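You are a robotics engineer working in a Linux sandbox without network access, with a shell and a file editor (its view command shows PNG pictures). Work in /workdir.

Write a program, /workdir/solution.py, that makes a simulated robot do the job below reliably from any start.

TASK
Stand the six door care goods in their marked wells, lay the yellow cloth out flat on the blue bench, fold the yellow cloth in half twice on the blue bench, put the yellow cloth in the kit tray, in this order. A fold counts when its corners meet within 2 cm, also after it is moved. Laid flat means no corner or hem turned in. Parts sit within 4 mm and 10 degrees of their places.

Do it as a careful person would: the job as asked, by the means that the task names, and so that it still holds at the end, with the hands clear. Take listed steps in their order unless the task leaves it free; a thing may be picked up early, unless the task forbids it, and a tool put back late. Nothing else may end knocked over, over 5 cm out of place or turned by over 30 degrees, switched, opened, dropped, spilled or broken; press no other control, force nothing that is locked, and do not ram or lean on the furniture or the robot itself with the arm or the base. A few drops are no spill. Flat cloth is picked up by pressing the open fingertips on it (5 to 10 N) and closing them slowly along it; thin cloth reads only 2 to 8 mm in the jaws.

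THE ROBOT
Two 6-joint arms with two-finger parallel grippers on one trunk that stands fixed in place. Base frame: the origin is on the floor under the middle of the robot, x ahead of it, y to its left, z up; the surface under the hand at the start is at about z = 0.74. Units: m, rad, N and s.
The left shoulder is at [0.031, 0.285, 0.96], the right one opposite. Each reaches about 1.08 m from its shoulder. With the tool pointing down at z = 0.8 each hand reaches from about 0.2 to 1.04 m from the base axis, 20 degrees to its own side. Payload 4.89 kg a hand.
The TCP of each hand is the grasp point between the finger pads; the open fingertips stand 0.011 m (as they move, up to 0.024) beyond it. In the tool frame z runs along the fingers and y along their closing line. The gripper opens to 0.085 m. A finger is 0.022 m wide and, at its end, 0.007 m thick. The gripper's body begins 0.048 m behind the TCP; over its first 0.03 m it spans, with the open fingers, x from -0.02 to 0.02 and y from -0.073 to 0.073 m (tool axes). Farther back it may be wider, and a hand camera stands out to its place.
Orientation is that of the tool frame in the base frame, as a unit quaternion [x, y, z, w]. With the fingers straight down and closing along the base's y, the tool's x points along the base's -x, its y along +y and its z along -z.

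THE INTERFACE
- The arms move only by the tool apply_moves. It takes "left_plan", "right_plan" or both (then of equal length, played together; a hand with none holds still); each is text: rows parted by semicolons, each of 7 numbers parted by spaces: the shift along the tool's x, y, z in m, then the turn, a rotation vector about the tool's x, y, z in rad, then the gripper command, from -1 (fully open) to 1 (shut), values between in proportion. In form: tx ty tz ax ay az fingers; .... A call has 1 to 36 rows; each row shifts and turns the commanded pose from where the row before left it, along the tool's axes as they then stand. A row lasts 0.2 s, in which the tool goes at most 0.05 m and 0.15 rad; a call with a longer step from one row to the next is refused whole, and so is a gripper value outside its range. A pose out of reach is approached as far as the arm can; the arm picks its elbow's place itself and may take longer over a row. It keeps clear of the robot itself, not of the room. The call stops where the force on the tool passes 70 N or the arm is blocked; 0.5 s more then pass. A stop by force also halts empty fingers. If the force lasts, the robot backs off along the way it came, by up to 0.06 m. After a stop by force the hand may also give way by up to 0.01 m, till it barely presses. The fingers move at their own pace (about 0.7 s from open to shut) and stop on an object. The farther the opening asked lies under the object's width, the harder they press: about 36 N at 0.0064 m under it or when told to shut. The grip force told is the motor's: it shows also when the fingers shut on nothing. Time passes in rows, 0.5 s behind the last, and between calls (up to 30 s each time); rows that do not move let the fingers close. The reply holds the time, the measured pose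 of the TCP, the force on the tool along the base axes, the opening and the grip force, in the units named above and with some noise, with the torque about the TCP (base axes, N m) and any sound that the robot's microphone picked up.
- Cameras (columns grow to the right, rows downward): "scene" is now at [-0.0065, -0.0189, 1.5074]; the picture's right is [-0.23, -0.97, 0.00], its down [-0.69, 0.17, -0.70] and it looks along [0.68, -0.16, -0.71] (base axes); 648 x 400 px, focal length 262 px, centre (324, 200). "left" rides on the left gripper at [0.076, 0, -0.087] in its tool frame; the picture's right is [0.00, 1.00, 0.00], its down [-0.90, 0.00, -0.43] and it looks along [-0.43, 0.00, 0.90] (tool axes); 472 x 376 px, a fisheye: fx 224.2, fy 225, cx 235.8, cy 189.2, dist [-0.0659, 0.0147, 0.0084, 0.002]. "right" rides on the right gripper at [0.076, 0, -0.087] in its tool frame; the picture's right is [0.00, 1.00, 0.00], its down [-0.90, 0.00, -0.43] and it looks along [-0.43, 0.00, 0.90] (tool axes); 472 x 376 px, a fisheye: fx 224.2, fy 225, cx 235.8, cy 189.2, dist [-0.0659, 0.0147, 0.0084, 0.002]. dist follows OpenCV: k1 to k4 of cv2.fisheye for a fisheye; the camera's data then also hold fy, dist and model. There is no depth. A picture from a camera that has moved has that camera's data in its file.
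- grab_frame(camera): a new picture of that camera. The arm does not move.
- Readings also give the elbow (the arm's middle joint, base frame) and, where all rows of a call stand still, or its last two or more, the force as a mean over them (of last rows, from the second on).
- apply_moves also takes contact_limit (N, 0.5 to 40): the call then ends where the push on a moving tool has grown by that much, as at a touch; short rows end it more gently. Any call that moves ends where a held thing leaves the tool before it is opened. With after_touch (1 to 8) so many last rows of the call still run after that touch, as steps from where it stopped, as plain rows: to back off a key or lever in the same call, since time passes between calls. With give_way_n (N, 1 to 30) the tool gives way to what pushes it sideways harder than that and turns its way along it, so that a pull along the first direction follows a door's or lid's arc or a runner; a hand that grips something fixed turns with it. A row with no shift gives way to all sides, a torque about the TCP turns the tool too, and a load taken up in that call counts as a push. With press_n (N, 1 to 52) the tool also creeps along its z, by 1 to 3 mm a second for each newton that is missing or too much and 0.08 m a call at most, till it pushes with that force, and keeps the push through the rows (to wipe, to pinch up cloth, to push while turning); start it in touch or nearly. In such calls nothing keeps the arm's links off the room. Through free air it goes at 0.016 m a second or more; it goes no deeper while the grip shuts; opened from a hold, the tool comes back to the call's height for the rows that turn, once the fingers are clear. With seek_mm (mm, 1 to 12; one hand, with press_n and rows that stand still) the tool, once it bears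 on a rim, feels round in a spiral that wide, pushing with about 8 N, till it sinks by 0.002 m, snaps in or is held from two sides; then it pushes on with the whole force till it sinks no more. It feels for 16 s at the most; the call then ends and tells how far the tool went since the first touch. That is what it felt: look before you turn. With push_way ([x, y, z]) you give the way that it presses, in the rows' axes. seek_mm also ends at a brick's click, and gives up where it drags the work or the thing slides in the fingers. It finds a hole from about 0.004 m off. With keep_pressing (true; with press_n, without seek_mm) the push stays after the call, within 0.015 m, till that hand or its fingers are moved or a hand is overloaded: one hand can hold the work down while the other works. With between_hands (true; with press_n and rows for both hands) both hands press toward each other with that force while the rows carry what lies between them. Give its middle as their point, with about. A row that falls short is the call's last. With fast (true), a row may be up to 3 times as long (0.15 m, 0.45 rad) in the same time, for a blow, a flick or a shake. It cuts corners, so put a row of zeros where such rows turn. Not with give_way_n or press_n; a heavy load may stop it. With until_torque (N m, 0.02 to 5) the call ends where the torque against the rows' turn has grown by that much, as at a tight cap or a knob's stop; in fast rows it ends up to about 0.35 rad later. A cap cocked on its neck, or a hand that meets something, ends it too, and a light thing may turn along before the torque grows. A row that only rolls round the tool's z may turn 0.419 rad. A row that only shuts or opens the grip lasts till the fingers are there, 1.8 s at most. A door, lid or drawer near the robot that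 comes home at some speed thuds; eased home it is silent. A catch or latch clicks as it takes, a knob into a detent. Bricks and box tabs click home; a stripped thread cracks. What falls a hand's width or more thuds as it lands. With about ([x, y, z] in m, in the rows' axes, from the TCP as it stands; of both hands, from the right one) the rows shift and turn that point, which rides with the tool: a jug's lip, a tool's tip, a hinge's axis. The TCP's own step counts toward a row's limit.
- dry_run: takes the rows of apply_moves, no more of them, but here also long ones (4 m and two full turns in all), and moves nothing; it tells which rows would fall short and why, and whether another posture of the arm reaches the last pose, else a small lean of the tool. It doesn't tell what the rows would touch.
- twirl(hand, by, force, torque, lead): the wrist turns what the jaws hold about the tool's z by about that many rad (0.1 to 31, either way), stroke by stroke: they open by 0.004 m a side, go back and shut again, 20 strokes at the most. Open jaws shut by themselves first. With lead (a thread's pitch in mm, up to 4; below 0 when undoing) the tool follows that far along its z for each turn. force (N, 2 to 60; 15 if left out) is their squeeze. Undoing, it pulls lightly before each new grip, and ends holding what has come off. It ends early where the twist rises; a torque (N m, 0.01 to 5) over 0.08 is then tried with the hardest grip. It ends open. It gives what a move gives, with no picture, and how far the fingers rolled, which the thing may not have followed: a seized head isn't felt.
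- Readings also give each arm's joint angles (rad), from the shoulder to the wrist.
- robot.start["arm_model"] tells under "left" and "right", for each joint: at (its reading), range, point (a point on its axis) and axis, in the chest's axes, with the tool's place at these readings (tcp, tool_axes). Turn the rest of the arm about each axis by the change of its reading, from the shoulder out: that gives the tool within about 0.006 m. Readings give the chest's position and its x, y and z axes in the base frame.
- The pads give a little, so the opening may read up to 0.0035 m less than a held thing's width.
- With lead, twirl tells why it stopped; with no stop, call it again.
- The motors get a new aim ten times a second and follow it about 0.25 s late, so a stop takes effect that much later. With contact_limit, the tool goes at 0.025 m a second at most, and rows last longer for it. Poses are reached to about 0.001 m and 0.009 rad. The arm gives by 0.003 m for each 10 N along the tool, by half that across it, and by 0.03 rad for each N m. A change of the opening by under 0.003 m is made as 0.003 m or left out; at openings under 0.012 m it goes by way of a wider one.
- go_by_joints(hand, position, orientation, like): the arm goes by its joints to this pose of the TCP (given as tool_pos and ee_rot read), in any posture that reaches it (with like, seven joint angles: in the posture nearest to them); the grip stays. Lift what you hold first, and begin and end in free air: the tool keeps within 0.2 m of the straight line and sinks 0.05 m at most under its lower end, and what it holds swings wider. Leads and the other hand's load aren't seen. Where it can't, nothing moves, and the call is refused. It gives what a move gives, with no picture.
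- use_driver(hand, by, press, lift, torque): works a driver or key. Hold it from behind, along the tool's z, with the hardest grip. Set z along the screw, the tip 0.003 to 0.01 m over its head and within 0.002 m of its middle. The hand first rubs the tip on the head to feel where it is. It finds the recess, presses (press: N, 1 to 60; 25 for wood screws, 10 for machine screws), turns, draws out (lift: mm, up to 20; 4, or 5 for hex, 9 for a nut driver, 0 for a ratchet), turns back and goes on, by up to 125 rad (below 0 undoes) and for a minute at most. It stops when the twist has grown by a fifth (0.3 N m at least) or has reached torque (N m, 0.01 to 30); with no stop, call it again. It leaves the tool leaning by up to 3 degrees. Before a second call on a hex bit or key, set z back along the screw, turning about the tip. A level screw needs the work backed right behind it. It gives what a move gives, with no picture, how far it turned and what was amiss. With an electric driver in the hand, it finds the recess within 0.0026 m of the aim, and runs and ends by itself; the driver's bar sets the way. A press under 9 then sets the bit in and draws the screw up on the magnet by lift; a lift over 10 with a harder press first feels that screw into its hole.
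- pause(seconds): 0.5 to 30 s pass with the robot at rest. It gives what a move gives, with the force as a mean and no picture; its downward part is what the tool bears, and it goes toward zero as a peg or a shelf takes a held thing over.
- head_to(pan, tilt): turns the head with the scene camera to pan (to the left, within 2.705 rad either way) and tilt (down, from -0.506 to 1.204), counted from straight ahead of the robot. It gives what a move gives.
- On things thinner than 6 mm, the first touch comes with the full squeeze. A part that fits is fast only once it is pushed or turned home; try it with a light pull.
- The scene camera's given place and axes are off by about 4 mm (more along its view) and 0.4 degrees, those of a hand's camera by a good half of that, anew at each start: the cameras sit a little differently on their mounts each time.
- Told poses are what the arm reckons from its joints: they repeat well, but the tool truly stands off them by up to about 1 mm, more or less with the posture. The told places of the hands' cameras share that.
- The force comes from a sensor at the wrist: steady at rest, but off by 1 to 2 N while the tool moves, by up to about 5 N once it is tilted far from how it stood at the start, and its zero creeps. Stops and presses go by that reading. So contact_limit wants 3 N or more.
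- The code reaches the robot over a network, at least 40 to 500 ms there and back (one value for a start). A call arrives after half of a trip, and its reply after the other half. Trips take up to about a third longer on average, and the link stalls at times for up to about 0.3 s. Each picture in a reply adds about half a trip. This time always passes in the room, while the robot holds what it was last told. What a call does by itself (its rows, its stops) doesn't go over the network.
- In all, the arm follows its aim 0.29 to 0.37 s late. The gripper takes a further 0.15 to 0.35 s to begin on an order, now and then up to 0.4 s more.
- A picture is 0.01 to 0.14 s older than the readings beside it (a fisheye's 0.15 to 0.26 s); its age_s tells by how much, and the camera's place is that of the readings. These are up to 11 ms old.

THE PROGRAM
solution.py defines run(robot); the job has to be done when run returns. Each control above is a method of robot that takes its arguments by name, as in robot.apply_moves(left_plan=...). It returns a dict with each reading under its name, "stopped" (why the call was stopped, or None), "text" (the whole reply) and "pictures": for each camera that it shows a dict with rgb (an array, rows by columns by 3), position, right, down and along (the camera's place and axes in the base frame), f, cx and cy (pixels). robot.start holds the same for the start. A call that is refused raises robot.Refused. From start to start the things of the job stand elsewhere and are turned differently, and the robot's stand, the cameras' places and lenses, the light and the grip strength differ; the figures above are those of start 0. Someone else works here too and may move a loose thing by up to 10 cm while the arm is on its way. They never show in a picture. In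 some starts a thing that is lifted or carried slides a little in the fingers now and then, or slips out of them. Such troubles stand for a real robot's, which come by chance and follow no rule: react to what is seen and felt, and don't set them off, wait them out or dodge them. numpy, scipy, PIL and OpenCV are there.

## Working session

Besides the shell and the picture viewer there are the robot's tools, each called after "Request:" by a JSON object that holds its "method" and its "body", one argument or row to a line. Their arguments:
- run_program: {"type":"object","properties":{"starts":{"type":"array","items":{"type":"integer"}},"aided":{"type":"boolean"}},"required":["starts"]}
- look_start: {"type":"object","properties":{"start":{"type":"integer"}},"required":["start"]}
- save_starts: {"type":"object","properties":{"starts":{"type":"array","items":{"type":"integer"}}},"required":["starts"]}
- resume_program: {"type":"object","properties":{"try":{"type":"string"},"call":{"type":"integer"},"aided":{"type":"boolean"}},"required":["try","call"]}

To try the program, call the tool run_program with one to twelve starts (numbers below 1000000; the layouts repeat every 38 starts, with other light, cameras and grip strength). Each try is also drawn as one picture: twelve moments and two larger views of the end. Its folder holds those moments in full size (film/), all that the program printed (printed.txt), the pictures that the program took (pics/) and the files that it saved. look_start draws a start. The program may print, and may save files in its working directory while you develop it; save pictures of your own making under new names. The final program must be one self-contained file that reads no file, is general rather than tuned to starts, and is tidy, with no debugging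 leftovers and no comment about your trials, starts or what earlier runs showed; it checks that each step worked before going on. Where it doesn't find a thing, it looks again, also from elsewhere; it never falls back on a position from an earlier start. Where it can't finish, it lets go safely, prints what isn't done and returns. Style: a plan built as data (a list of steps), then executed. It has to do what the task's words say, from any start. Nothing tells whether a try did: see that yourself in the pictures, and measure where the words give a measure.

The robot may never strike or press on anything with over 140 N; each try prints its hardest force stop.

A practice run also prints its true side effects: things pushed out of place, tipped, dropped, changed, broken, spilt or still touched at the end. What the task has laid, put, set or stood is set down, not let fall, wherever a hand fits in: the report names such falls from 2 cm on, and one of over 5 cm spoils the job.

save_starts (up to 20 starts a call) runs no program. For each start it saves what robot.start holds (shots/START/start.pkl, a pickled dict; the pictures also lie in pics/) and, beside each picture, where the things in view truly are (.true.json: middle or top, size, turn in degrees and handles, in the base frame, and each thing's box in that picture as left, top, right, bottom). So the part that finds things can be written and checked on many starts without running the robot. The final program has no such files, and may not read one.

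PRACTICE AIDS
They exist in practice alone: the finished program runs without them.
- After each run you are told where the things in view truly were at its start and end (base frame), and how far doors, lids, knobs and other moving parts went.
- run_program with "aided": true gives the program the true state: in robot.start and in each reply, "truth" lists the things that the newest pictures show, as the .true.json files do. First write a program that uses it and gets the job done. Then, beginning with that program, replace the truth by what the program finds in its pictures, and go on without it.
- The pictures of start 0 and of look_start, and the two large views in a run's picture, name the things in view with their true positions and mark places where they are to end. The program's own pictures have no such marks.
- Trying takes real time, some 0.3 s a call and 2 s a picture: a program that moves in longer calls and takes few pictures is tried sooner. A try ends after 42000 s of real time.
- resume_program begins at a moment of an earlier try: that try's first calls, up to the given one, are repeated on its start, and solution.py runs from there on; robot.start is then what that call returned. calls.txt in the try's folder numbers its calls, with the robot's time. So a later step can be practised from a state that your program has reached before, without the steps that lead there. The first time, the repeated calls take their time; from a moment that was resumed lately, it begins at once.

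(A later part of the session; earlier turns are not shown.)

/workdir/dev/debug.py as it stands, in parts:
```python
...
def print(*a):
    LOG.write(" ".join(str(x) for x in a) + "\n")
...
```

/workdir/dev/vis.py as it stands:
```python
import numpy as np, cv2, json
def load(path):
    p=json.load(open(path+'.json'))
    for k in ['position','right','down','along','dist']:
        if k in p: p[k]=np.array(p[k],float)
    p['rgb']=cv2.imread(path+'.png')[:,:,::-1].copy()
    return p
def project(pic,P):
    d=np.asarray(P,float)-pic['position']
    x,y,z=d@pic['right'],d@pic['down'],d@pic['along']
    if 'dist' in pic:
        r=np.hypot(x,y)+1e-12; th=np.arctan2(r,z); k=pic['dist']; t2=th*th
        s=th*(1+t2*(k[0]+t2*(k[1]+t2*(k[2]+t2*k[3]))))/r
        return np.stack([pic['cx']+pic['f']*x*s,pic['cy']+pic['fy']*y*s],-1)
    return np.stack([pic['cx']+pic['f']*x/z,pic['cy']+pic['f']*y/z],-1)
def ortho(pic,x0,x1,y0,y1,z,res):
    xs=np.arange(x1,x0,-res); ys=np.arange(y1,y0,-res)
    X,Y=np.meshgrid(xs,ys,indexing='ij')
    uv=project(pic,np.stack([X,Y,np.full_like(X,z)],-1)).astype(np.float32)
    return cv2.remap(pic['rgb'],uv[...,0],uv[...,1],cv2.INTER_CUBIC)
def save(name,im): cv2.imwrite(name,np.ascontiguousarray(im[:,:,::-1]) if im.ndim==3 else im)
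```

```bash
cd /workdir; cat src/d_cloth.py
```

```text
CLOTH_SIDE = 0.292
LANE = -0.09
FRONT = 0.59
OVERHANG = 0.02
BITE = FRONT - 0.003
HEM = FRONT + 0.012
SIDEWAYS = 1.15


class Outline:
    """The cloth's silhouette on a level plane."""
    STEP = 0.001

    def __init__(self, view, z, window=(0.53, 1.09, -0.66, 0.40)):
        points = grid(*window, z, self.STEP)
        r, g, b = np.moveaxis(cv2.GaussianBlur(view.sample(points), (0, 0), 1.0), -1, 0)
        yellow = (np.minimum(r, g) - b) / (np.maximum(r, g) + 12)
        core = ndimage.binary_opening((yellow > 0.29) & (g > 0.66 * r), iterations=2)
        labels, count = ndimage.label(ndimage.binary_closing(core, iterations=4))
        if not count:
            raise Trouble("the cloth is not in view")
        core = labels == 1 + np.argmax(np.bincount(labels.ravel())[1:])
        inner, outer = ndimage.binary_erosion(core, iterations=2), ~ndimage.binary_dilation(core, iterations=10)
        tint = (r + g) / 2 - b
        halfway = sum(tint[tuple(ndimage.distance_transform_edt(~zone, return_distances=False, return_indices=True))]
                      for zone in (inner, outer)) / 2
        mask = ndimage.binary_fill_holes(ndimage.binary_dilation(core, iterations=8, mask=tint > halfway))
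        self.inside = points[mask][:, :2]
        self.area = len(self.inside) * self.STEP ** 2
        self.middle = self.inside.mean(0)
        rim = max(cv2.findContours(mask.astype(np.uint8), cv2.RETR_EXTERNAL, cv2.CHAIN_APPROX_NONE)[0], key=len)[:, 0]
        self.rim = points[rim[:, 1], rim[:, 0], :2]
        self.fit_sides()

    def fit_sides(self):
        """Corners run near left, far left, far right, near right; side k goes from corner k to the next."""
        box = cv2.boxPoints(cv2.minAreaRect(np.float32(self.rim)))
        ahead = max((unit(box[k] - box[k - 1]) for k in range(4)), key=lambda v: v[0])
        ways = [sx * ahead + sy * across(ahead) for sx, sy in ((-1, 1), (1, 1), (1, -1), (-1, -1))]
        self.tips = np.array([self.rim[np.argmax(self.rim @ way)] for way in ways])
        lines, self.waves = [], []
        for k in range(4):
            a, b = self.tips[k], self.tips[(k + 1) % 4]
            along = (self.rim - a) @ (b - a) / max((b - a) @ (b - a), 1e-9)
            out = across(unit(b - a + 1e-9))
            edge = self.rim[(abs(along - 0.5) < 0.42) & ((self.rim - self.middle) @ out > 0)]
            edge = edge if len(edge) > 5 else np.array([a, b])
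            line = cv2.fitLine(np.float32(edge * 1000), cv2.DIST_HUBER, 2, 0.01, 0.01).ravel().astype(float)
            normal = across(line[:2])
            lines.append((normal, normal @ line[2:] / 1000))
            self.waves.append(np.abs(edge @ normal - lines[-1][1]).max())
        self.corners = np.array([np.linalg.lstsq([lines[k - 1][0], lines[k][0]], [lines[k - 1][1], lines[k][1]], rcond=None)[0]
                                 for k in range(4)])
        self.lengths = np.linalg.norm(np.roll(self.corners, -1, 0) - self.corners, axis=1)
        self.ends = np.array([self.rim[np.argmin(np.linalg.norm(self.rim - c, axis=1))] for c in self.corners])
        self.blunt = np.linalg.norm(self.ends - self.corners, axis=1)

    def lies_flat(self):
        return self.area > 0.985 * CLOTH_SIDE ** 2 and self.lengths.min() > CLOTH_SIDE - 0.008 and self.blunt.max() < 0.011

    def near_lobes(self):
        """The two tips of a heap's end that faces the robot, the left one first."""
        end = self.inside[self.inside[:, 0] < self.inside[:, 0].min() + 0.06].mean(0)
        way = unit(end - self.middle - 0.01 * X[:2])
        rim = self.rim[self.rim @ way > (self.rim @ way).max() - 0.05]
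        return [rim[np.argmax(rim @ (way - s * across(way)))] for s in (1, -1)], way


def finger_pose(hand, xy, height, bearing=np.pi / 2, lean=0.0, splay=0.0, gap=0.0):
    """The station that puts the fingertips at xy, `height` over the bench, closing across the bearing.

    lean points the fingers ahead (to the right of the bearing); splay leans the wrist out along it.
    """
    line = at(heading(bearing))
    out = SIDE[hand] * line
    tilt = Rot.from_rotvec(-lean * line) * Rot.from_rotvec(np.cross(Z, out) * splay)
    R = tilt.as_matrix() @ np.column_stack([out, np.cross(out, Z), -Z])
    return at(xy, BENCH + height) - R[:, 2] * tip_reach(gap), R, gap


def pinch(rig, hands):
    """Presses the open fingertips on the cloth and closes them slowly."""
    rig.hold_still(hands, 4, press_n=7)
    rig.hold_still(hands, 4, gap=0.0, press_n=7)
    firm_up(rig, hands)


def scoop(rig, stations):
    """Lifts the hem that overhangs the bench with the lower finger and shuts the jaws on it.

    stations(x, height, gap) gives each hand's station at that hem.
    """
    def go(*steps, **options):
        poses = [stations(*step) for step in steps]
        rig.move({h: [pose[h] for pose in poses] for h in poses[0]}, **options)
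        return list(poses[0])

    go((FRONT - 0.04, 0.07, 0.05), (FRONT - 0.04, 0.0, 0.05))
    go((BITE + 0.009, -0.002, 0.05), speed=0.1)
    go((BITE + 0.009, 0.02, 0.05), speed=0.06)
    firm_up(rig, go((BITE, 0.003, 0.0), (BITE, 0.003, 0.0), rows=3))


def firm_up(rig, hands):
    """Grips anew where the squeeze is weak or a fold stands on edge between the pads."""
    weak = [h for h in hands if rig.now[h + "_grasp_force"] < 12 or rig.width(h) > 0.006]
    if weak:
        rig.move({h: [(None, None, rig.width(h) + 0.004), (None, None, 0.0)] for h in weak})
    check_grip(rig, hands)


def check_grip(rig, hands=HANDS):
    if min(rig.width(h) for h in hands) < 0.0006:
        raise Trouble("a hand has no cloth")


def withdraw(rig, gap, distance=0.05):
    rig.set_gap(HANDS, gap)
    rig.move({h: [(rig.aim[h][0] - distance * rig.aim[h][1][:, 2],)] for h in HANDS}, speed=0.12)


class Pair:
    """Both hands side by side; `span` runs from the middle to the left hand's fingertips."""

    def __init__(self, rig, left, right, **state):
        self.rig = rig
        span = (np.asarray(left) - right) / 2
        self.state = dict(xy=np.asarray(left) - span, span=span, height=0.13, lean=0.0, splay=(0.0, 0.0), gap=0.0) | state

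    def pose(self, hand, xy, span, splay, **rest):
        bearing = np.clip(np.arctan2(span[1], span[0]), 1.15, np.pi - 1.15)
        return finger_pose(hand, xy + SIDE[hand] * span, bearing=bearing, splay=splay[hand == "right"], **rest)

    def go(self, *stations, **options):
        ways = {h: [] for h in HANDS}
        for station in stations:
            self.state.update(station)
            for h in HANDS:
                ways[h].append(self.pose(h, **self.state))
        return self.rig.move(ways, **options)

    def squared(self, slack=0.001):
        """The span that the hands have now, turned along y."""
        left, right = (p + R[:, 2] * tip_reach(0) for p, R in (self.rig.pose(h) for h in HANDS))
        return Y[:2] * (np.linalg.norm((left - right)[:2]) / 2 - slack)

    def pinch(self, gap):
        self.go(dict(gap=gap), dict(height=0.05), dict(height=0.006 + 0.011 * max(self.state["splay"])))
        pinch(self.rig, HANDS)
        self.state["gap"] = 0.0

    def drag(self, left, right):
        """Presses the shut fingertips on the cloth and slides them to these places."""
        self.go(dict(gap=0.0), dict(height=0.03))
        self.go(dict(height=0.002), speed=0.1)
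        self.rig.hold_still(HANDS, 3, press_n=4)
        self.rig.move({h: [(self.rig.aim[h][0] + at(goal - self.state["xy"] - SIDE[h] * self.state["span"]),)]
                       for h, goal in zip(HANDS, (left, right))}, speed=0.06, press_n=4)
        self.go(dict(xy=(left + right) / 2, span=(left - right) / 2, height=0.05))

    def take_overhang(self):
        y = self.state["xy"][1]
        self.go(dict(xy=(FRONT - 0.03, y), height=0.13, lean=0.5, gap=0.05))

        def stations(x, height, gap):
            self.state.update(xy=(x, y), height=height, gap=gap, lean=SIDEWAYS)
            return {h: self.pose(h, **self.state) for h in HANDS}

        scoop(self.rig, stations)
        self.go(dict(xy=(FRONT - 0.01, y), height=0.03))

    def let_go(self, gap=0.016):
        check_grip(self.rig)
        withdraw(self.rig, gap)
        self.state["gap"] = gap
        self.rise(np.array(self.state["xy"]) - 0.05 * np.sin(self.state["lean"]) * X[:2])

    def rise(self, xy):
        self.go(dict(xy=xy, height=0.10), dict(height=0.16, span=0.14 * Y[:2], lean=0.0, splay=(0, 0)))


def survey(rig, z=BENCH + 0.001, xy=(0.76, LANE), height=0.27):
    rig.move({"left": [(np.array([0.60, 0.18, 0.96]), upright(-np.pi / 2), 0.05)],
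              "right": [(at(np.array(xy) + [0, 0.02], BENCH + height), upright(np.pi / 2), OPEN)]})
    return Outline(rig.look("right"), z)


def in_lane(*stations):
    """Stations given as (x, height, lean)."""
    return [dict(xy=(x, LANE), height=height, lean=lean) for x, height, lean in stations]


def stretch(pair):
    """Pulls the held edge taut."""
    pair.go(dict(span=(CLOTH_SIDE / 2 + 0.04) * Y[:2]), contact_limit=3)
    check_grip(pair.rig)
    span = pair.squared(0.003)
    pair.state.update(span=span, splay=(0, 0) if span[1] > 0.1 else (0.25, 0.25))


OVER_THE_EDGE = (0.565, 0.33, 0), (0.565, 0.20, 0), (0.70, 0.08, 0)


def open_heap(rig, cloth, inset=0.02):
    tips, way = cloth.near_lobes()
    spots = [tip - inset * unit(way - 0.5 * s * across(way)) for tip, s in zip(tips, (1, -1))]
    pair = Pair(rig, *spots, splay=(0.35, 0.35))
    span = pair.state["span"]
    pair.go(dict(span=span + 0.07 * Y[:2], gap=0.045), dict(span=span))
    pair.pinch(0.045)
    span = pair.squared()
    pair.go(dict(height=0.08), dict(xy=(0.72, LANE), height=0.33, span=span))
    stretch(pair)
    pair.go(*in_lane(*OVER_THE_EDGE, (0.87, 0.04, 0.15), (0.87, 0.02, 0.15)), speed=0.2)
    pair.let_go(0.03)


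def pull_to_front(rig, left, right, inset=0.018):
    """Drags the edge between these corners until it stands out over the bench's front edge."""
    line = unit(left - right)
    inward = -across(line) * (OVERHANG + 0.014)
    pair = Pair(rig, left + inward - inset * line, right + inward + inset * line)
    middle = np.array([FRONT + 0.014, np.clip(pair.state["xy"][1], LANE - 0.015, LANE + 0.015)])
    span = np.linalg.norm(pair.state["span"]) * Y[:2]
    pair.drag(middle + span, middle - span)


def push_to_front(rig, cloth):
    """Pushes a folded cloth by its far edge until the near edge stands out over the bench's front edge."""
    for _ in range(3):
        near, far = cloth.corners[[0, 3]], cloth.corners[1:3]
        if near[:, 0].max() < FRONT - OVERHANG + 0.007:
            return cloth
        line = unit(far[0] - far[1])
        yaw, turn = np.arctan2(-line[0], line[1]), np.arctan2(*(near[0] - near[1]))
        start = far.mean(0) - 0.025 * across(line)
        goal = far.mean(0) + (FRONT - OVERHANG - near[:, 0].mean() + 0.009) * X[:2]
        low = BENCH + tip_reach(OPEN) + 0.002
        rig.move({"right": [(at(start, low + 0.06), upright(yaw), OPEN)]})
        rig.move({"right": [(at(start, low),)]}, speed=0.1)
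        rig.move({"right": [(at(goal, low), upright(yaw + turn))]}, speed=0.04)
        rig.move({"right": [(at(goal + 0.015 * X[:2], low + 0.005),), (at(goal + 0.015 * X[:2], low + 0.07),)]})
        cloth = survey(rig, BENCH + 0.004, (0.62, cloth.middle[1]), 0.22)
        if DEV: show(cloth)
    return cloth


def take_near_edge(rig, cloth, inset=0.014, splay=0.0):
    """Takes the two corners that overhang the bench."""
    left, right = cloth.ends[[0, 3], 1]
    pair = Pair(rig, (BITE, left - inset), (BITE, right + inset), splay=(splay, splay))
    pair.take_overhang()
    return pair


def lift_near_edge(rig, cloth):
    pull_to_front(rig, *cloth.ends[[0, 3]])
    cloth = survey(rig, xy=(0.62, LANE))
    if DEV: show(cloth)
    pair = take_near_edge(rig, cloth)
    pair.go(*in_lane((0.60, 0.09, 0.9), (0.70, 0.33, 0.0)))
    if pair.state["span"][1] < CLOTH_SIDE / 2 - 0.02:
        stretch(pair)
    check_grip(rig)
    return pair


def draw_out(rig, cloth):
    pair = lift_near_edge(rig, cloth)
    pair.go(*in_lane(*OVER_THE_EDGE, (0.85, 0.07, 0.0), (0.87, 0.03, 0.05)), speed=0.18)
    check_grip(rig)
    rig.set_gap(HANDS, 0.016)
    pair.state["gap"] = 0.016
    pair.go(*in_lane((0.908, 0.018, 0.25)), speed=0.08)
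    pair.go(dict(gap=0.04, height=0.04))
    pair.rise((0.86, LANE))


def first_fold(rig, cloth):
    pair = lift_near_edge(rig, cloth)
    bite, crease = BITE - FRONT + OVERHANG, HEM + CLOTH_SIDE / 2
    pair.go(*in_lane(*OVER_THE_EDGE, (0.80, 0.055, 0)), speed=0.18)
    pair.go(*in_lane((HEM + CLOTH_SIDE - bite - 0.015, 0.05, 0)), speed=0.1)
    pair.go(*in_lane((crease + 0.07, 0.10, 0.2), (crease, 0.12, 0.45)), speed=0.12)
    ys = LANE + np.array([1, -1]) * CLOTH_SIDE / 2
    left, right = (Outline(rig.look(h), BENCH, (0.55, 0.68, y - 0.06, y + 0.06)).corners[k] for h, y, k in zip(HANDS, ys, (0, 3)))
    if DEV: print("BELOW", left, right)
    line = unit(left - right)
    goal = (left + right) / 2 - bite * across(line)
    pair.go(dict(xy=goal + [0.055, 0], height=0.062, lean=0.8, span=line * np.linalg.norm(pair.state["span"])),
            dict(xy=goal + [0.002, 0], height=0.017, lean=1.1), speed=0.1)
    pair.let_go(0.012)


def second_fold(rig, cloth, gap=0.045):
    cloth = push_to_front(rig, cloth)
    near, far = cloth.corners[[0, 3]].mean(0), cloth.corners[1:3].mean(0) - 0.01 * X[:2]
    near = np.array([BITE, near[1] - 0.018])

    def clamp(xy, height, gap=0.0, lean=SIDEWAYS, turn=0.0):
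        return finger_pose("left", xy, height, np.pi / 2 - turn, lean, gap=gap)

    def nip(xy, height, gap=0.0, lean=0.0, turn=0.0):
        return finger_pose("right", xy, height, np.pi - turn, lean, gap=gap)

    rig.move({"left": [clamp(near - [0.04, -0.08], 0.15, 0.05, 0.5), clamp(near - [0.045, 0], 0.07, 0.05)],
              "right": [nip(far + [0.04, 0], 0.2, gap, turn=np.pi / 4), nip(far, 0.06, gap)]})
    scoop(rig, lambda x, height, gap: {"left": clamp((x, near[1]), height, gap)})
    rig.move({"right": [nip(far, 0.007, gap)]}, speed=0.1)
    pinch(rig, ["right"])
    half, middle, skew = (far[0] - near[0]) / 2 + 0.001, (near + far) / 2, (far[1] - near[1]) / 2
    end = HEM + CLOTH_SIDE / 2 - 0.035
    quarter = np.pi / 2
    way = [(middle - 0.006 * X[:2], 0.03, 0, SIDEWAYS, 0), (middle, 0.17, 0, SIDEWAYS, 0), ((0.60, LANE), 0.17, quarter / 2, SIDEWAYS, 0),
           ((0.55, LANE), 0.17, quarter, SIDEWAYS, 0), ((0.55, LANE), 0.095, quarter, SIDEWAYS, 0), ((0.62, LANE), 0.05, quarter, 1.05, -0.3),
           ((end - 0.02, LANE), 0.022, quarter, 0.9, -0.5), ((end, LANE), 0.016, quarter, 0.9, -0.5)]
    ways = {"left": [], "right": []}
    for xy, height, turn, tilt, lean in way:
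        arm = half * heading(-turn) + skew * (1 - turn / quarter) * heading(quarter - turn) - 0.016 * lean * X[:2]
        ways["left"].append(clamp(xy - arm, height + 0.006, lean=tilt, turn=turn))
        ways["right"].append(nip(xy + arm, height, lean=lean, turn=turn))
    rig.move({h: w[:4] for h, w in ways.items()}, speed=0.13)
    check_grip(rig)
    if DEV: DEV("hang2")
    rig.move({h: w[4:] for h, w in ways.items()}, speed=0.13)
    check_grip(rig)
    withdraw(rig, 0.014, 0.05)
    rig.move({h: [(rig.aim[h][0] + 0.1 * Z,)] for h in HANDS})


def stow(rig, cloth, bay):
    pair = take_near_edge(rig, push_to_front(rig, cloth), splay=0.2)
    y = pair.state["xy"][1]
    pair.go(dict(xy=(0.60, y), height=0.07, lean=0.9), dict(xy=(0.68, y), height=0.2, lean=0.6, splay=(0.38, 0.02)), speed=0.15)
    x, y = bay
    pair.go(dict(xy=(x + 0.02, y)), dict(xy=(x + 0.08, y), height=0.18), speed=0.15)
    pair.go(dict(xy=(x + 0.08, y), height=0.15), dict(xy=(x + 0.04, y), height=0.11), dict(xy=(x - 0.025, y), height=0.048),
            dict(xy=(x - 0.055, y), height=0.022), speed=0.13)
    check_grip(rig)
    withdraw(rig, 0.02, 0.07)
    pair.go(dict(xy=(0.66, -0.2), height=0.18, span=0.12 * Y[:2], lean=0.3, splay=(0.1, 0), gap=0.02))
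```

```bash
cd /workdir; cat dev/debug.py dev/keys.py dev/exp13.py
```

```text
# ---- debugging layer ----
import pickle, time, traceback
LOG = open("log.txt", "w", buffering=1)
def print(*a):
    LOG.write(" ".join(str(x) for x in a) + "\n")
np.set_printoptions(precision=4, suppress=True, linewidth=200)
TAG = ["look"]; COUNT = [0]; TRUTH = [None]
_play = Rig.play
def play(self, tracks, options):
    t = time.time()
    try:
        return _play(self, tracks, options)
    finally:
        extra = {k: v for k, v in self.now.items() if ("reach" in k or k == "stopped" or "sound" in k or "heard" in k) and v}
        print(f"  t={self.now['t']:.1f}", *[f"{h[0]} {self.pose(h)[0]} e{np.linalg.norm(self.pose(h)[0] - tracks[h][-1][0]) * 1000:.1f} w={self.width(h):.4f} g={self.now[h + '_grasp_force']} F={self.now[h + '_force']}" for h in tracks], options or "", str(extra)[:260] if extra else "", f"({time.time() - t:.0f}s)")
Rig.play = play
_look = Rig.look
class Tap:
    def __init__(self, robot): self.robot = robot
    def __getattr__(self, k): return getattr(self.robot, k)
    def grab_frame(self, camera):
        r = self.robot.grab_frame(camera=camera)
        TRUTH[0] = r.get("truth"); COUNT[0] += 1
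        pickle.dump(dict(r["pictures"][camera], truth=TRUTH[0], now={k: v for k, v in RIG[0].now.items() if k not in ("pictures", "arm_model")}), open(f"d{COUNT[0]:03d}_{TAG[0]}_{camera}.pkl", "wb"))
        for c in TRUTH[0] or []:
            if c["name"] == "yellow cloth" and not TAG[0].startswith("g"):
                print("CLOTH", TAG[0], c["own_corners"], c["top_z"], c["lies_open"])
        return r
RIG = [None]
_init = Rig.__init__
def init(self, robot):
    RIG[0] = self
    _init(self, Tap(robot))
    for h in HANDS:
        w = self.now[h + "_grip_width"]
        self.gap[h] = OPEN if w > 0.08 else 0.0 if w < 0.01 else w
Rig.__init__ = init
def tag(t):
    TAG[0] = t
    print("==", t)
def slide(rig, y0, y1):
    R = upright(np.pi / 2)
    rig.move({"right": [(np.array([0.6635, y0, 0.87]), R, 0.03), (np.array([0.6635, y0, 0.777]),)]})
    rig.set_gap(["right"], 0.0)
    rig.move({"right": [(np.array([0.6635, y1, 0.777]),)]}, speed=0.06)
    rig.set_gap(["right"], 0.03)
    rig.move({"right": [(np.array([0.6635, y1, 0.87]),)]})
def DEV(t):
    old = TAG[0]; TAG[0] = t
    for cam in DEVCAMS: RIG[0].look(cam)
    TAG[0] = old
DEVCAMS = ["right"]
def show(c):
    print("OUTLINE area", round(c.area / CLOTH_SIDE ** 2, 3), "len", c.lengths, "blunt", c.blunt, "waves", np.array(c.waves), "corners", np.round(c.corners, 3).tolist())
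    return c
KEYS = [5749, 6443, 5633, 6815, 6334, 6080, 5541, 5363, 6477, 6975, 5617, 5280]
DEVCAMS = ["left"]
def recover(rig):
    if any(0.0006 < rig.width(h) < 0.011 for h in HANDS):
        rig.move({h: [(rig.aim[h][0] + [-0.005, 0, 0.04],)] for h in HANDS})
        a, b = (rig.aim[h][0][:2] for h in HANDS)
        pair = Pair(rig, a, b, splay=(0.3, 0.3))
        pair.go(dict(xy=(0.70, LANE), height=0.33, span=max(0.07, pair.state["span"][1]) * Y[:2]), *in_lane(*OVER_THE_EDGE, (0.87, 0.03, 0.15)))
        pair.let_go(0.04)
    else:
        rig.set_gap(HANDS, 0.04)
        rig.move({h: [(rig.aim[h][0] - 0.03 * rig.aim[h][1][:, 2],), (rig.aim[h][0] + [0, 0.03 * SIDE[h], 0.12],)] for h in HANDS})
def run(robot):
    rig = Rig(robot)
    key = round(robot.start["left_tool_pos"][0] * 1e4)
    k = KEYS.index(key) if key in KEYS else 0
    inset = [0.02, 0.035][k % 2]
    print("VARIANT", k, inset)
    robot.head_to(pan=-0.1, tilt=0.65)
    try:
        slide(rig, -0.33, -0.43)
        for n in range(5):
            tag(f"r{n}" if n else "heap"); c = show(survey(rig, 0.741 if n else 0.75))
            if c.lies_flat() or n == 4: break
            try:
                if np.linalg.norm(c.ends[0] - c.ends[3]) < 0.19 or c.area < 0.55 * CLOTH_SIDE ** 2:
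                    open_heap(rig, c, inset)
                else:
                    tag(f"g{n}"); draw_out(rig, c)
            except Trouble as e:
                print("TROUBLE", e); recover(rig)
        if c.area < 0.9 * CLOTH_SIDE ** 2: raise Trouble("not flat")
        tag("gf1"); first_fold(rig, c)
        tag("fold1"); c = show(survey(rig, 0.744, (0.65, LANE)))
        tag("fold1p"); second_fold(rig, c)
        tag("fold2"); c = show(survey(rig, 0.746, (0.63, LANE), 0.2))
        slide(rig, -0.427, -0.327)
        tag("fold2p"); stow(rig, c, (0.762, -0.33))
        tag("end"); show(survey(rig, 0.756, (0.76, -0.33), 0.2))
    except Trouble as e:
        print("FAILED", e); tag("gfail"); rig.look("scene")
    except Exception:
        print(traceback.format_exc())
```

```bash
cd /workdir; grep -H "BELOW" runs/017_*/log.txt; grep -H "CLOTH fold1 " runs/017_*/log.txt | cut -c1-220; python3 - <<'E'
import pickle,glob,json
f=sorted(glob.glob('runs/017_start4/d*fold2_*.pkl'))[0]
d=pickle.load(open(f,'rb'))
for c in d['truth']: print(json.dumps(c)[:600])
E
cat dev/kin.py dev/fake.py dev/rep.py dev/strip.py
```

```text
runs/017_start10/log.txt:BELOW [0.609  0.0468] [ 0.6036 -0.2214]
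runs/017_start13/log.txt:BELOW [0.6029 0.0613] [ 0.608  -0.2277]
runs/017_start2/log.txt:BELOW [0.6011 0.062 ] [ 0.6042 -0.2306]
runs/017_start21/log.txt:BELOW [0.6053 0.058 ] [ 0.604 -0.232]
runs/017_start27/log.txt:BELOW [0.5985 0.0609] [ 0.5909 -0.2321]
runs/017_start34/log.txt:BELOW [0.6007 0.06  ] [ 0.6044 -0.231 ]
runs/017_start36/log.txt:BELOW [0.608  0.0597] [ 0.6047 -0.228 ]
runs/017_start4/log.txt:BELOW [0.602  0.0502] [ 0.6073 -0.24  ]
runs/017_start5/log.txt:BELOW [0.603  0.0412] [ 0.6163 -0.2528]
runs/017_start10/log.txt:CLOTH fold1 [[0.606, 0.046, 0.741], [0.601, -0.194, 0.743], [0.604, -0.191, 0.742], [0.605, 0.045, 0.741]] 0.754 0.45
runs/017_start13/log.txt:CLOTH fold1 [[0.6, 0.062, 0.741], [0.607, -0.231, 0.745], [0.602, -0.223, 0.749], [0.6, 0.061, 0.742]] 0.753 0.51
runs/017_start2/log.txt:CLOTH fold1 [[0.64, -0.079, 0.001], [0.488, 0.124, 0.007], [0.481, 0.056, 0.002], [0.714, 0.037, 0.017]] 0.04 0.36
runs/017_start21/log.txt:CLOTH fold1 [[0.602, 0.06, 0.741], [0.603, -0.233, 0.741], [0.606, -0.234, 0.741], [0.61, 0.052, 0.742]] 0.754 0.51
runs/017_start27/log.txt:CLOTH fold1 [[0.603, 0.06, 0.743], [0.596, -0.232, 0.742], [0.592, -0.23, 0.742], [0.597, 0.06, 0.741]] 0.753 0.51
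runs/017_start34/log.txt:CLOTH fold1 [[0.602, 0.063, 0.741], [0.606, -0.229, 0.741], [0.601, -0.232, 0.741], [0.602, 0.061, 0.742]] 0.75 0.52
runs/017_start36/log.txt:CLOTH fold1 [[0.602, 0.064, 0.741], [0.604, -0.23, 0.741], [0.601, -0.23, 0.742], [0.604, 0.063, 0.742]] 0.746 0.5
runs/017_start4/log.txt:CLOTH fold1 [[0.596, 0.052, 0.741], [0.606, -0.239, 0.741], [0.603, -0.24, 0.741], [0.602, 0.053, 0.741]] 0.75 0.52
runs/017_start5/log.txt:CLOTH fold1 [[0.61, 0.033, 0.744], [0.624, -0.241, 0.741], [0.601, -0.255, 0.741], [0.605, 0.04, 0.741]] 0.762 0.49
{"name": "white wax stick", "centre": [0.82, 0.347, 0.767], "size": [0.018, 0.018, 0.055], "yaw": -83.0, "tilt": 0, "foot_top_z": [0.74, 0.795]}
{"name": "beige wax stick", "centre": [0.751, 0.383, 0.767], "size": [0.018, 0.018, 0.055], "yaw": -8.0, "tilt": 0, "foot_top_z": [0.74, 0.795]}
{"name": "red wax stick", "centre": [0.736, 0.305, 0.767], "size": [0.018, 0.018, 0.055], "yaw": -149.0, "tilt": 0, "foot_top_z": [0.74, 0.795]}
{"name": "brown wax stick", "centre": [0.804, 0.265, 0.767], "size": [0.018, 0.018, 0.055], "yaw": -114.0, "tilt": 0, "foot_top_z": [0.74, 0.795]}
{"name": "door oil bottle", "centre": [0.752, 0.456, 0.78], "size": [0.03, 0.03, 0.081], "yaw": 20.0, "tilt": 0, "foot_top_z": [0.74, 0.821]}
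{"name": "green wax tin", "centre": [0.677, 0.27, 0.757], "size": [0.04, 0.04, 0.035], "yaw": 14.0, "tilt": 0, "foot_top_z": [0.74, 0.775]}
{"name": "yellow cloth", "centre": [0.662, -0.081, 0.743], "corners": [[0.59, -0.16, 0.741], [0.736, -0.156, 0.753], [0.731, -0.01, 0.757], [0.589, -0.013, 0.741]], "top_z": 0.758, "own_corners": [[0.596, -0.008, 0.742], [0.592, -0.012, 0.741], [0.589, -0.013, 0.741], [0.597, -0.009, 0.741]], "lies_open": 0.26}
{"name": "blue bench", "top": [0.84, -0.08, 0.74], "size": [1.18, 0.48], "yaw": -90.0}
{"name": "kit tray", "top": [0.761, -0.427, 0.746], "size": [0.212, 0.19], "yaw": -89.0}
{"name": "care kit leaflet", "centre": [0.954, 0.301, 0.873], "size": [0.42, 0.193, 0.265], "yaw": -91.0, "tilt": 0, "foot_top_z": [0.74, 1.005]}
{"name": "kit tray", "centre": [0.794, -0.427, 0.755], "size": [0.226, 0.27, 0.03], "yaw": -89.0, "tilt": 0, "foot_top_z": [0.74, 0.77]}
import numpy as np
from scipy.spatial.transform import Rotation as Rot
class Arm:
    def __init__(s,start,h):
        m=start['arm_model'][h]; s.at=np.array(m['at']); s.rng=np.array(m['range']); s.pt=np.array(m['point'])+[0,0,0.96]; s.ax=np.array(m['axis'],float)
        s.tcp=np.array(m['tcp'])+[0,0,0.96]; s.R0=np.array(m['tool_axes']).T; s.q=s.at.copy(); s.idx=[0,1,3,4,5,6]
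    def fk(s,q):
        R=np.eye(3); t=np.zeros(3); P=[]; A=[]
        for i in s.idx:
            p=R@s.pt[i]+t; a=R@s.ax[i]/np.linalg.norm(s.ax[i]); P.append(p); A.append(a)
            D=Rot.from_rotvec(a*(q[i]-s.at[i])).as_matrix(); R=D@R; t=D@(t-p)+p
        return R@s.tcp+t,R@s.R0,np.array(P),np.array(A)
    def ik(s,p,R):
        q=s.q.copy()
        for _ in range(12):
            pp,RR,P,A=s.fk(q); e=np.r_[p-pp,Rot.from_matrix(R@RR.T).as_rotvec()]
            if abs(e).max()<1e-4: break
            J=np.vstack([np.cross(A,pp-P).T,A.T]); q[s.idx]+=np.clip(np.linalg.solve(J.T@J+1e-5*np.eye(6),J.T@e),-.3,.3)
        s.q=q; s.P=np.vstack([P,pp-RR[:,2]*0.075]); s.tool=(pp,RR)
        room=np.minimum(q-s.rng[:,0],s.rng[:,1]-q)[s.idx]
        return abs(e).max(),room.min(),s.idx[int(room.argmin())]
    def balls(s):
        P=s.P; out=[]
        for a,b,r in ((P[2],P[3],0.045),(P[3],P[4],0.045),(P[4],P[5],0.045),(P[5],P[6],0.038)):
            out+=[(*(a+(b-a)*u),r) for u in np.linspace(0,1,9)]
        p,R=s.tool; out.append((*(p+R@[0.076,0,-0.095]),0.025))
        return np.array(out)
def gap(a,b):
    A,B=a.balls(),b.balls(); return (np.linalg.norm(A[:,None,:3]-B[None,:,:3],axis=2)-A[:,3:]-B[:,3]).min()
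"""Kinematic stand-in: checks rows, reach and code paths."""
import sys,pickle,numpy as np,glob,os
from scipy.spatial.transform import Rotation as Rot
sys.path.insert(0,'/workdir/dev'); import kin
os.makedirs('/tmp/fk',exist_ok=True); os.chdir('/tmp/fk')
ns={}; exec(open('/workdir/solution.py').read(),ns)
class Robot:
    class Refused(Exception): pass
    def __init__(s,pics):
        s.start=pickle.load(open('/workdir/shots/5/start.pkl','rb')); s.now={k:v for k,v in s.start.items() if k!='pictures'}; s.pics=pics
        s.arm={h:kin.Arm(s.start,h) for h in ('left','right')}
        for h,a in s.arm.items(): a.ik(a.tcp,a.R0)
    def head_to(s,**k): return s.now
    def grab_frame(s,camera):
        p=pickle.load(open(s.pics.get(ns['TAG'][0].rstrip('p'),s.pics['flat']),'rb')); return dict(pictures={camera:p},truth=p['truth'])
    def apply_moves(s,**k):
        s.now=dict(s.now,stopped=None); hs=[h for h in ('left','right') if h+'_plan' in k]; warn={}
        for rows in zip(*[k[h+'_plan'].split(';') for h in hs]):
            if 'contact_limit' in k and len(hs)==2 and abs(s.now['left_tool_pos'][1]-s.now['right_tool_pos'][1])>0.25: s.now['stopped']='touch'; break
            for h,r in zip(hs,rows):
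                p=np.array(s.now[h+'_tool_pos']); R=Rot.from_quat(s.now[h+'_ee_rot'])
                r=np.array(r.split(),float); assert np.linalg.norm(r[:3])<=0.05 and np.linalg.norm(r[3:6])<=0.15
                p=p+R.apply(r[:3]); R=R*Rot.from_rotvec(r[3:6]); m=ns['spare_reach'](h,p,R.as_matrix()); e,room,j=s.arm[h].ik(p,R.as_matrix())
                if m<0.008: warn['REACH'+h]=min(warn.get('REACH'+h,(9,)),(round(m,3),p.round(3).tolist()))
                if room<0.03: warn['JOINT'+h]=min(warn.get('JOINT'+h,(9,)),(round(room,3),j,p.round(3).tolist()))
                s.now[h+'_tool_pos']=p; s.now[h+'_ee_rot']=R.as_quat(); s.now[h+'_grip_width']=max(0.002,(1-r[6])/2*0.085); s.now[h+'_grasp_force']=20
            d=kin.gap(*s.arm.values())
            if d<0.03: warn['ARMS']=min(warn.get('ARMS',(9,)),(round(d,3),np.round(s.now['left_tool_pos'],3).tolist(),np.round(s.now['right_tool_pos'],3).tolist()))
        for w,v in warn.items(): print(ns['TAG'][0],w,*v)
        rows=k[hs[0]+'_plan'].split(';'); assert len(rows)<=36
        s.now['t']+=0.2*len(rows)+0.7
        return s.now
g=lambda p:glob.glob('/workdir/runs/'+p)[0]
ns['run'](Robot(dict(heap=g('013_start21/d001*'),r1=g('013_start13/d*two*'),flat=g('013_start4/d*two*'),fold1=g('016_start4/d*fold1*'),fold2=g('016_start4/d*fold2_right*'),end=g('013_start10/d*fold2*'))))
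import sys,glob,re,numpy as np
# rep.py RUN : corner gaps per stage
for d in sorted(glob.glob(f'/workdir/runs/{sys.argv[1]}_start*'),key=lambda d:int(d.split('start')[-1])):
    out=[]
    for l in open(d+'/log.txt'):
        if l.startswith('VARIANT'): out.append(l.strip()[8:])
        m=re.match(r'CLOTH (\S+) (\[\[.*\]\]) (\S+) (\S+)',l)
        if m:
            t=m[1]; K=np.array(eval(m[2])); D=lambda i,j:np.linalg.norm(K[i]-K[j])*1000
            if t.startswith('fold1'):
                a=min([(D(0,3),D(1,2)),(D(0,1),D(3,2))],key=max); out.append(f"{t}:{a[0]:.0f},{a[1]:.0f}")
            elif t.startswith('fold2') or t.startswith('end'):
                out.append(f"{t}:{max(D(i,j) for i in range(4) for j in range(4)):.0f}/{max(np.linalg.norm(K[i,:2]-K[j,:2])*1000 for i in range(4) for j in range(4)):.0f}")
            elif t!='heap': out.append(f"{t}:{m[4]}")
        if l.startswith(('TROUBLE','FAILED','Traceback')): out.append('<'+l.strip()[:110]+'>')
    print(d.split('start')[-1],' '.join(out))
import sys,glob,pickle; sys.path.insert(0,'/workdir/dev')
from vis import *
# strip.py run starts tags scale
run=sys.argv[1]; starts=sys.argv[2].split(','); tags=sys.argv[3].split(','); res=float(sys.argv[4]); per=int(sys.argv[5]) if len(sys.argv)>5 else 1
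rows=[]
for s in starts:
    row=[]
    for tag in tags:
        fs=sorted(glob.glob(f'/workdir/runs/{run}_start{s}/d*_{tag}_*.pkl'))
        n=len(np.arange(0.98,0.56,-res)); im=np.zeros((n,len(np.arange(0.13,-0.29,-res)),3),np.uint8)
        if fs:
            p=pickle.load(open(fs[-1],'rb')); im=ortho(p,0.56,0.98,-0.29,0.13,0.742,res)
            for t in p['truth'] or []:
                if t['name']=='yellow cloth':
                    for i,c in enumerate(t['own_corners']): cv2.circle(im,(int((0.13-c[1])/res),int((0.98-c[0])/res)),2,[(255,0,0),(0,160,0),(0,0,255),(0,0,0)][i],-1)
                    cv2.putText(im,f"{s} {tag} {t['lies_open']}",(2,12),0,0.45,(255,255,255),1)
        row.append(im)
    rows.append(np.hstack(row))
while len(rows)%per: rows.append(rows[0]*0)
save('/workdir/pics/m.png',np.vstack([np.hstack(rows[i:i+per]) for i in range(0,len(rows),per)]))
```

```bash
cd /workdir; for s in 4 13 21 27 34 36 10; do echo "-- $s"; grep "CLOTH fold" runs/017_start$s/log.txt | cut -c7-200; done; cat dev/crop.py dev/vis.py
```

```text
-- 4
fold1 [[0.596, 0.052, 0.741], [0.606, -0.239, 0.741], [0.603, -0.24, 0.741], [0.602, 0.053, 0.741]] 0.75 0.52
fold1p [[0.582, 0.053, 0.728], [0.583, -0.239, 0.739], [0.579, -0.24, 0.74], [0.581, 0.055, 0.741]] 0.751 0.51
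fold1p [[0.582, 0.054, 0.727], [0.581, -0.239, 0.739], [0.578, -0.24, 0.739], [0.58, 0.055, 0.741]] 0.75 0.51
fold1p [[0.582, 0.054, 0.727], [0.581, -0.239, 0.739], [0.578, -0.24, 0.739], [0.58, 0.055, 0.741]] 0.75 0.51
fold2 [[0.596, -0.008, 0.742], [0.592, -0.012, 0.741], [0.589, -0.013, 0.741], [0.597, -0.009, 0.741]] 0.758 0.26
fold2p [[0.587, -0.009, 0.742], [0.584, -0.012, 0.741], [0.581, -0.013, 0.741], [0.589, -0.009, 0.741]] 0.759 0.26
fold2p [[0.587, -0.009, 0.742], [0.584, -0.012, 0.741], [0.581, -0.013, 0.741], [0.589, -0.009, 0.741]] 0.759 0.26
fold2p [[0.587, -0.009, 0.742], [0.584, -0.012, 0.741], [0.581, -0.013, 0.741], [0.589, -0.009, 0.741]] 0.759 0.26
-- 13
fold1 [[0.6, 0.062, 0.741], [0.607, -0.231, 0.745], [0.602, -0.223, 0.749], [0.6, 0.061, 0.742]] 0.753 0.51
fold1p [[0.579, 0.065, 0.735], [0.578, -0.23, 0.738], [0.573, -0.223, 0.745], [0.578, 0.064, 0.737]] 0.752 0.49
fold1p [[0.579, 0.065, 0.731], [0.578, -0.229, 0.733], [0.571, -0.224, 0.742], [0.577, 0.064, 0.736]] 0.752 0.49
fold1p [[0.577, 0.065, 0.729], [0.576, -0.23, 0.732], [0.568, -0.224, 0.741], [0.574, 0.064, 0.734]] 0.752 0.49
fold2 [[0.586, -0.019, 0.741], [0.59, -0.01, 0.745], [0.592, -0.008, 0.746], [0.603, -0.007, 0.741]] 0.761 0.25
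fold2p [[0.578, -0.018, 0.74], [0.583, -0.009, 0.745], [0.584, -0.007, 0.745], [0.596, -0.007, 0.741]] 0.763 0.25
fold2p [[0.578, -0.018, 0.74], [0.582, -0.009, 0.745], [0.584, -0.007, 0.745], [0.595, -0.007, 0.741]] 0.763 0.26
fold2p [[0.576, -0.018, 0.74], [0.581, -0.009, 0.745], [0.583, -0.007, 0.745], [0.594, -0.006, 0.741]] 0.763 0.26
-- 21
fold1 [[0.602, 0.06, 0.741], [0.603, -0.233, 0.741], [0.606, -0.234, 0.741], [0.61, 0.052, 0.742]] 0.754 0.51
fold1p [[0.596, 0.062, 0.741], [0.594, -0.233, 0.741], [0.596, -0.234, 0.741], [0.603, 0.054, 0.742]] 0.754 0.52
fold1p [[0.596, 0.063, 0.741], [0.592, -0.232, 0.741], [0.594, -0.234, 0.741], [0.603, 0.054, 0.742]] 0.754 0.51
fold1p [[0.596, 0.063, 0.741], [0.591, -0.232, 0.741], [0.593, -0.234, 0.741], [0.603, 0.054, 0.742]] 0.754 0.5
-- 27
fold1 [[0.603, 0.06, 0.743], [0.596, -0.232, 0.742], [0.592, -0.23, 0.742], [0.597, 0.06, 0.741]] 0.753 0.51
fold1p [[0.583, 0.059, 0.74], [0.58, -0.234, 0.74], [0.577, -0.233, 0.734], [0.579, 0.06, 0.738]] 0.751 0.51
fold1p [[0.581, 0.059, 0.736], [0.577, -0.235, 0.739], [0.575, -0.233, 0.733], [0.577, 0.059, 0.733]] 0.751 0.5
fold1p [[0.578, 0.059, 0.735], [0.575, -0.235, 0.737], [0.573, -0.233, 0.731], [0.575, 0.059, 0.731]] 0.751 0.5
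fold2 [[0.607, -0.01, 0.741], [0.59, -0.015, 0.741], [0.594, -0.007, 0.741], [0.587, -0.029, 0.74]] 0.77 0.25
fold2p [[0.593, -0.012, 0.741], [0.576, -0.018, 0.738], [0.579, -0.01, 0.739], [0.574, -0.032, 0.736]] 0.771 0.25
fold2p [[0.59, -0.013, 0.741], [0.572, -0.019, 0.738], [0.576, -0.011, 0.738], [0.571, -0.033, 0.736]] 0.77 0.24
fold2p [[0.588, -0.013, 0.741], [0.571, -0.019, 0.737], [0.574, -0.011, 0.738], [0.57, -0.034, 0.735]] 0.77 0.24
-- 34
fold1 [[0.602, 0.063, 0.741], [0.606, -0.229, 0.741], [0.601, -0.232, 0.741], [0.602, 0.061, 0.742]] 0.75 0.52
fold1p [[0.581, 0.064, 0.738], [0.584, -0.23, 0.74], [0.579, -0.234, 0.741], [0.581, 0.061, 0.739]] 0.75 0.5
fold1p [[0.58, 0.064, 0.736], [0.581, -0.23, 0.74], [0.576, -0.234, 0.741], [0.58, 0.061, 0.738]] 0.75 0.52
fold1p [[0.58, 0.064, 0.736], [0.581, -0.23, 0.74], [0.576, -0.234, 0.74], [0.58, 0.061, 0.738]] 0.75 0.52
fold2 [[0.601, -0.01, 0.747], [0.589, -0.017, 0.74], [0.581, -0.019, 0.74], [0.61, -0.006, 0.743]] 0.764 0.27
fold2p [[0.589, -0.006, 0.746], [0.578, -0.013, 0.738], [0.57, -0.015, 0.738], [0.599, -0.002, 0.743]] 0.763 0.27
-- 36
fold1 [[0.602, 0.064, 0.741], [0.604, -0.23, 0.741], [0.601, -0.23, 0.742], [0.604, 0.063, 0.742]] 0.746 0.5
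fold1p [[0.597, 0.064, 0.741], [0.604, -0.232, 0.741], [0.602, -0.231, 0.742], [0.599, 0.063, 0.742]] 0.747 0.5
fold1p [[0.596, 0.064, 0.741], [0.605, -0.232, 0.741], [0.602, -0.231, 0.742], [0.598, 0.063, 0.742]] 0.749 0.5
fold1p [[0.596, 0.064, 0.741], [0.605, -0.232, 0.741], [0.602, -0.232, 0.742], [0.598, 0.063, 0.742]] 0.75 0.5
-- 10
fold1 [[0.606, 0.046, 0.741], [0.601, -0.194, 0.743], [0.604, -0.191, 0.742], [0.605, 0.045, 0.741]] 0.754 0.45
fold1p [[0.604, 0.054, 0.741], [0.579, -0.188, 0.743], [0.583, -0.184, 0.742], [0.603, 0.052, 0.741]] 0.754 0.45
fold1p [[0.598, 0.054, 0.741], [0.574, -0.188, 0.742], [0.578, -0.185, 0.74], [0.597, 0.053, 0.741]] 0.753 0.45
fold1p [[0.598, 0.054, 0.741], [0.573, -0.188, 0.742], [0.578, -0.185, 0.74], [0.597, 0.053, 0.741]] 0.753 0.45
fold2 [[0.625, -0.015, 0.741], [0.593, -0.007, 0.747], [0.585, -0.003, 0.74], [0.62, -0.013, 0.741]] 0.762 0.29
fold2p [[0.622, -0.015, 0.741], [0.589, -0.007, 0.746], [0.581, -0.003, 0.738], [0.616, -0.013, 0.741]] 0.762 0.29
fold2p [[0.621, -0.015, 0.741], [0.589, -0.008, 0.745], [0.581, -0.004, 0.738], [0.615, -0.013, 0.741]] 0.762 0.29
fold2p [[0.621, -0.016, 0.741], [0.588, -0.008, 0.745], [0.58, -0.004, 0.737], [0.615, -0.013, 0.741]] 0.762 0.29
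import sys,glob,pickle; sys.path.insert(0,'/workdir/dev')
from vis import *
import os
cols=int(sys.argv[1]); sc=float(sys.argv[2]); x0,x1,y0,y1=map(int,sys.argv[3].split(','))
ims=[]
for pat in sys.argv[4:]:
  for f in sorted(glob.glob('/workdir/runs/'+pat)):
    p=pickle.load(open(f,'rb')); im=cv2.resize(p['rgb'][y0:y1,x0:x1],None,fx=sc,fy=sc,interpolation=cv2.INTER_CUBIC)
    im=(255*(im/255.)**0.75).astype(np.uint8)
    cv2.putText(im,f.split('/')[-2].split('start')[-1]+' '+os.path.basename(f)[1:-4],(3,14),0,0.5,(255,0,0),1); ims.append(im)
while len(ims)%cols: ims.append(ims[0]*0)
save('/workdir/pics/m.png',np.vstack([np.hstack(ims[i:i+cols]) for i in range(0,len(ims),cols)]))
import numpy as np, cv2, json
def load(path):
    p=json.load(open(path+'.json'))
    for k in ['position','right','down','along','dist']:
        if k in p: p[k]=np.array(p[k],float)
    p['rgb']=cv2.imread(path+'.png')[:,:,::-1].copy()
    return p
def project(pic,P):
    d=np.asarray(P,float)-pic['position']
    x,y,z=d@pic['right'],d@pic['down'],d@pic['along']
    if 'dist' in pic:
        r=np.hypot(x,y)+1e-12; th=np.arctan2(r,z); k=pic['dist']; t2=th*th
        s=th*(1+t2*(k[0]+t2*(k[1]+t2*(k[2]+t2*k[3]))))/r
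        return np.stack([pic['cx']+pic['f']*x*s,pic['cy']+pic['fy']*y*s],-1)
    return np.stack([pic['cx']+pic['f']*x/z,pic['cy']+pic['f']*y/z],-1)
def ortho(pic,x0,x1,y0,y1,z,res):
    xs=np.arange(x1,x0,-res); ys=np.arange(y1,y0,-res)
    X,Y=np.meshgrid(xs,ys,indexing='ij')
    uv=project(pic,np.stack([X,Y,np.full_like(X,z)],-1)).astype(np.float32)
    return cv2.remap(pic['rgb'],uv[...,0],uv[...,1],cv2.INTER_CUBIC)
def save(name,im): cv2.imwrite(name,np.ascontiguousarray(im[:,:,::-1]) if im.ndim==3 else im)
```

```bash
cd /workdir; python3 dev/rep.py 017; python3 dev/strip.py 017 2,5,12,10,8,31 heap,r1,r2,r3,r4 0.0016 1
```

```text
2 0 0.02 r1:0.45 r2:0.82 r3:1.0 fold1:139,69 <FAILED the cloth is not in view>
4 1 0.035 r1:0.41 r2:0.74 r3:0.98 fold1:6,3 fold1p:13,4 fold1p:14,3 fold1p:14,3 hang2:0.1 fold2:9/9 fold2p:9/9 fold2p:9/9 fold2p:9/9 end:5/4
5 2 0.02 r1:0.63 r2:0.85 r3:0.96 r4:0.96 fold1:9,27 fold1p:9,26 fold1p:9,27 fold1p:9,27 <FAILED a hand has no cloth>
8 3 0.035 r1:0.4 r2:0.45 r3:0.39 r4:0.48 <FAILED not flat>
10 4 0.02 r1:0.66 r2:0.88 r3:0.9 r4:0.9 fold1:1,4 fold1p:2,6 fold1p:1,5 fold1p:1,6 hang2:0.12 fold2:42/42 fold2p:43/43 fold2p:42/41 fold2p:43/43 end:31/31
12 5 0.035 r1:0.58 r2:0.81 r3:0.96 r4:0.87 <FAILED not flat>
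13 6 0.02 r1:0.65 r2:0.89 <TROUBLE stopped in row 2 (right hand): the held thing left the tool; the commanded pose is now the measured on> r3:0.99 fold1:1,10 fold1p:2,11 fold1p:5,12 fold1p:6,13 hang2:0.12 fold2:21/21 fold2p:21/21 fold2p:20/20 fold2p:22/22 end:160/160
21 7 0.035 r1:0.44 r2:0.89 r3:1.0 fold1:11,3 fold1p:11,2 fold1p:11,3 fold1p:11,3 <FAILED a hand has no cloth>
27 8 0.02 r1:0.55 r2:0.97 fold1:6,4 fold1p:5,7 fold1p:5,7 fold1p:5,7 hang2:0.13 fold2:28/28 fold2p:28/28 fold2p:28/28 fold2p:28/28 end:25/25
31 9 0.035 r1:0.6 <TROUBLE a hand has no cloth> <FAILED a hand has no cloth>
34 10 0.02 r1:0.53 r2:0.8 r3:0.98 fold1:2,6 fold1p:3,6 fold1p:4,6 fold1p:4,6 hang2:0.1 fold2:32/32 fold2p:32/32 end:150/150
36 11 0.035 r1:0.63 r2:0.91 r3:0.99 fold1:2,3 fold1p:2,2 fold1p:2,3 fold1p:2,3 <FAILED a hand has no cloth>
```

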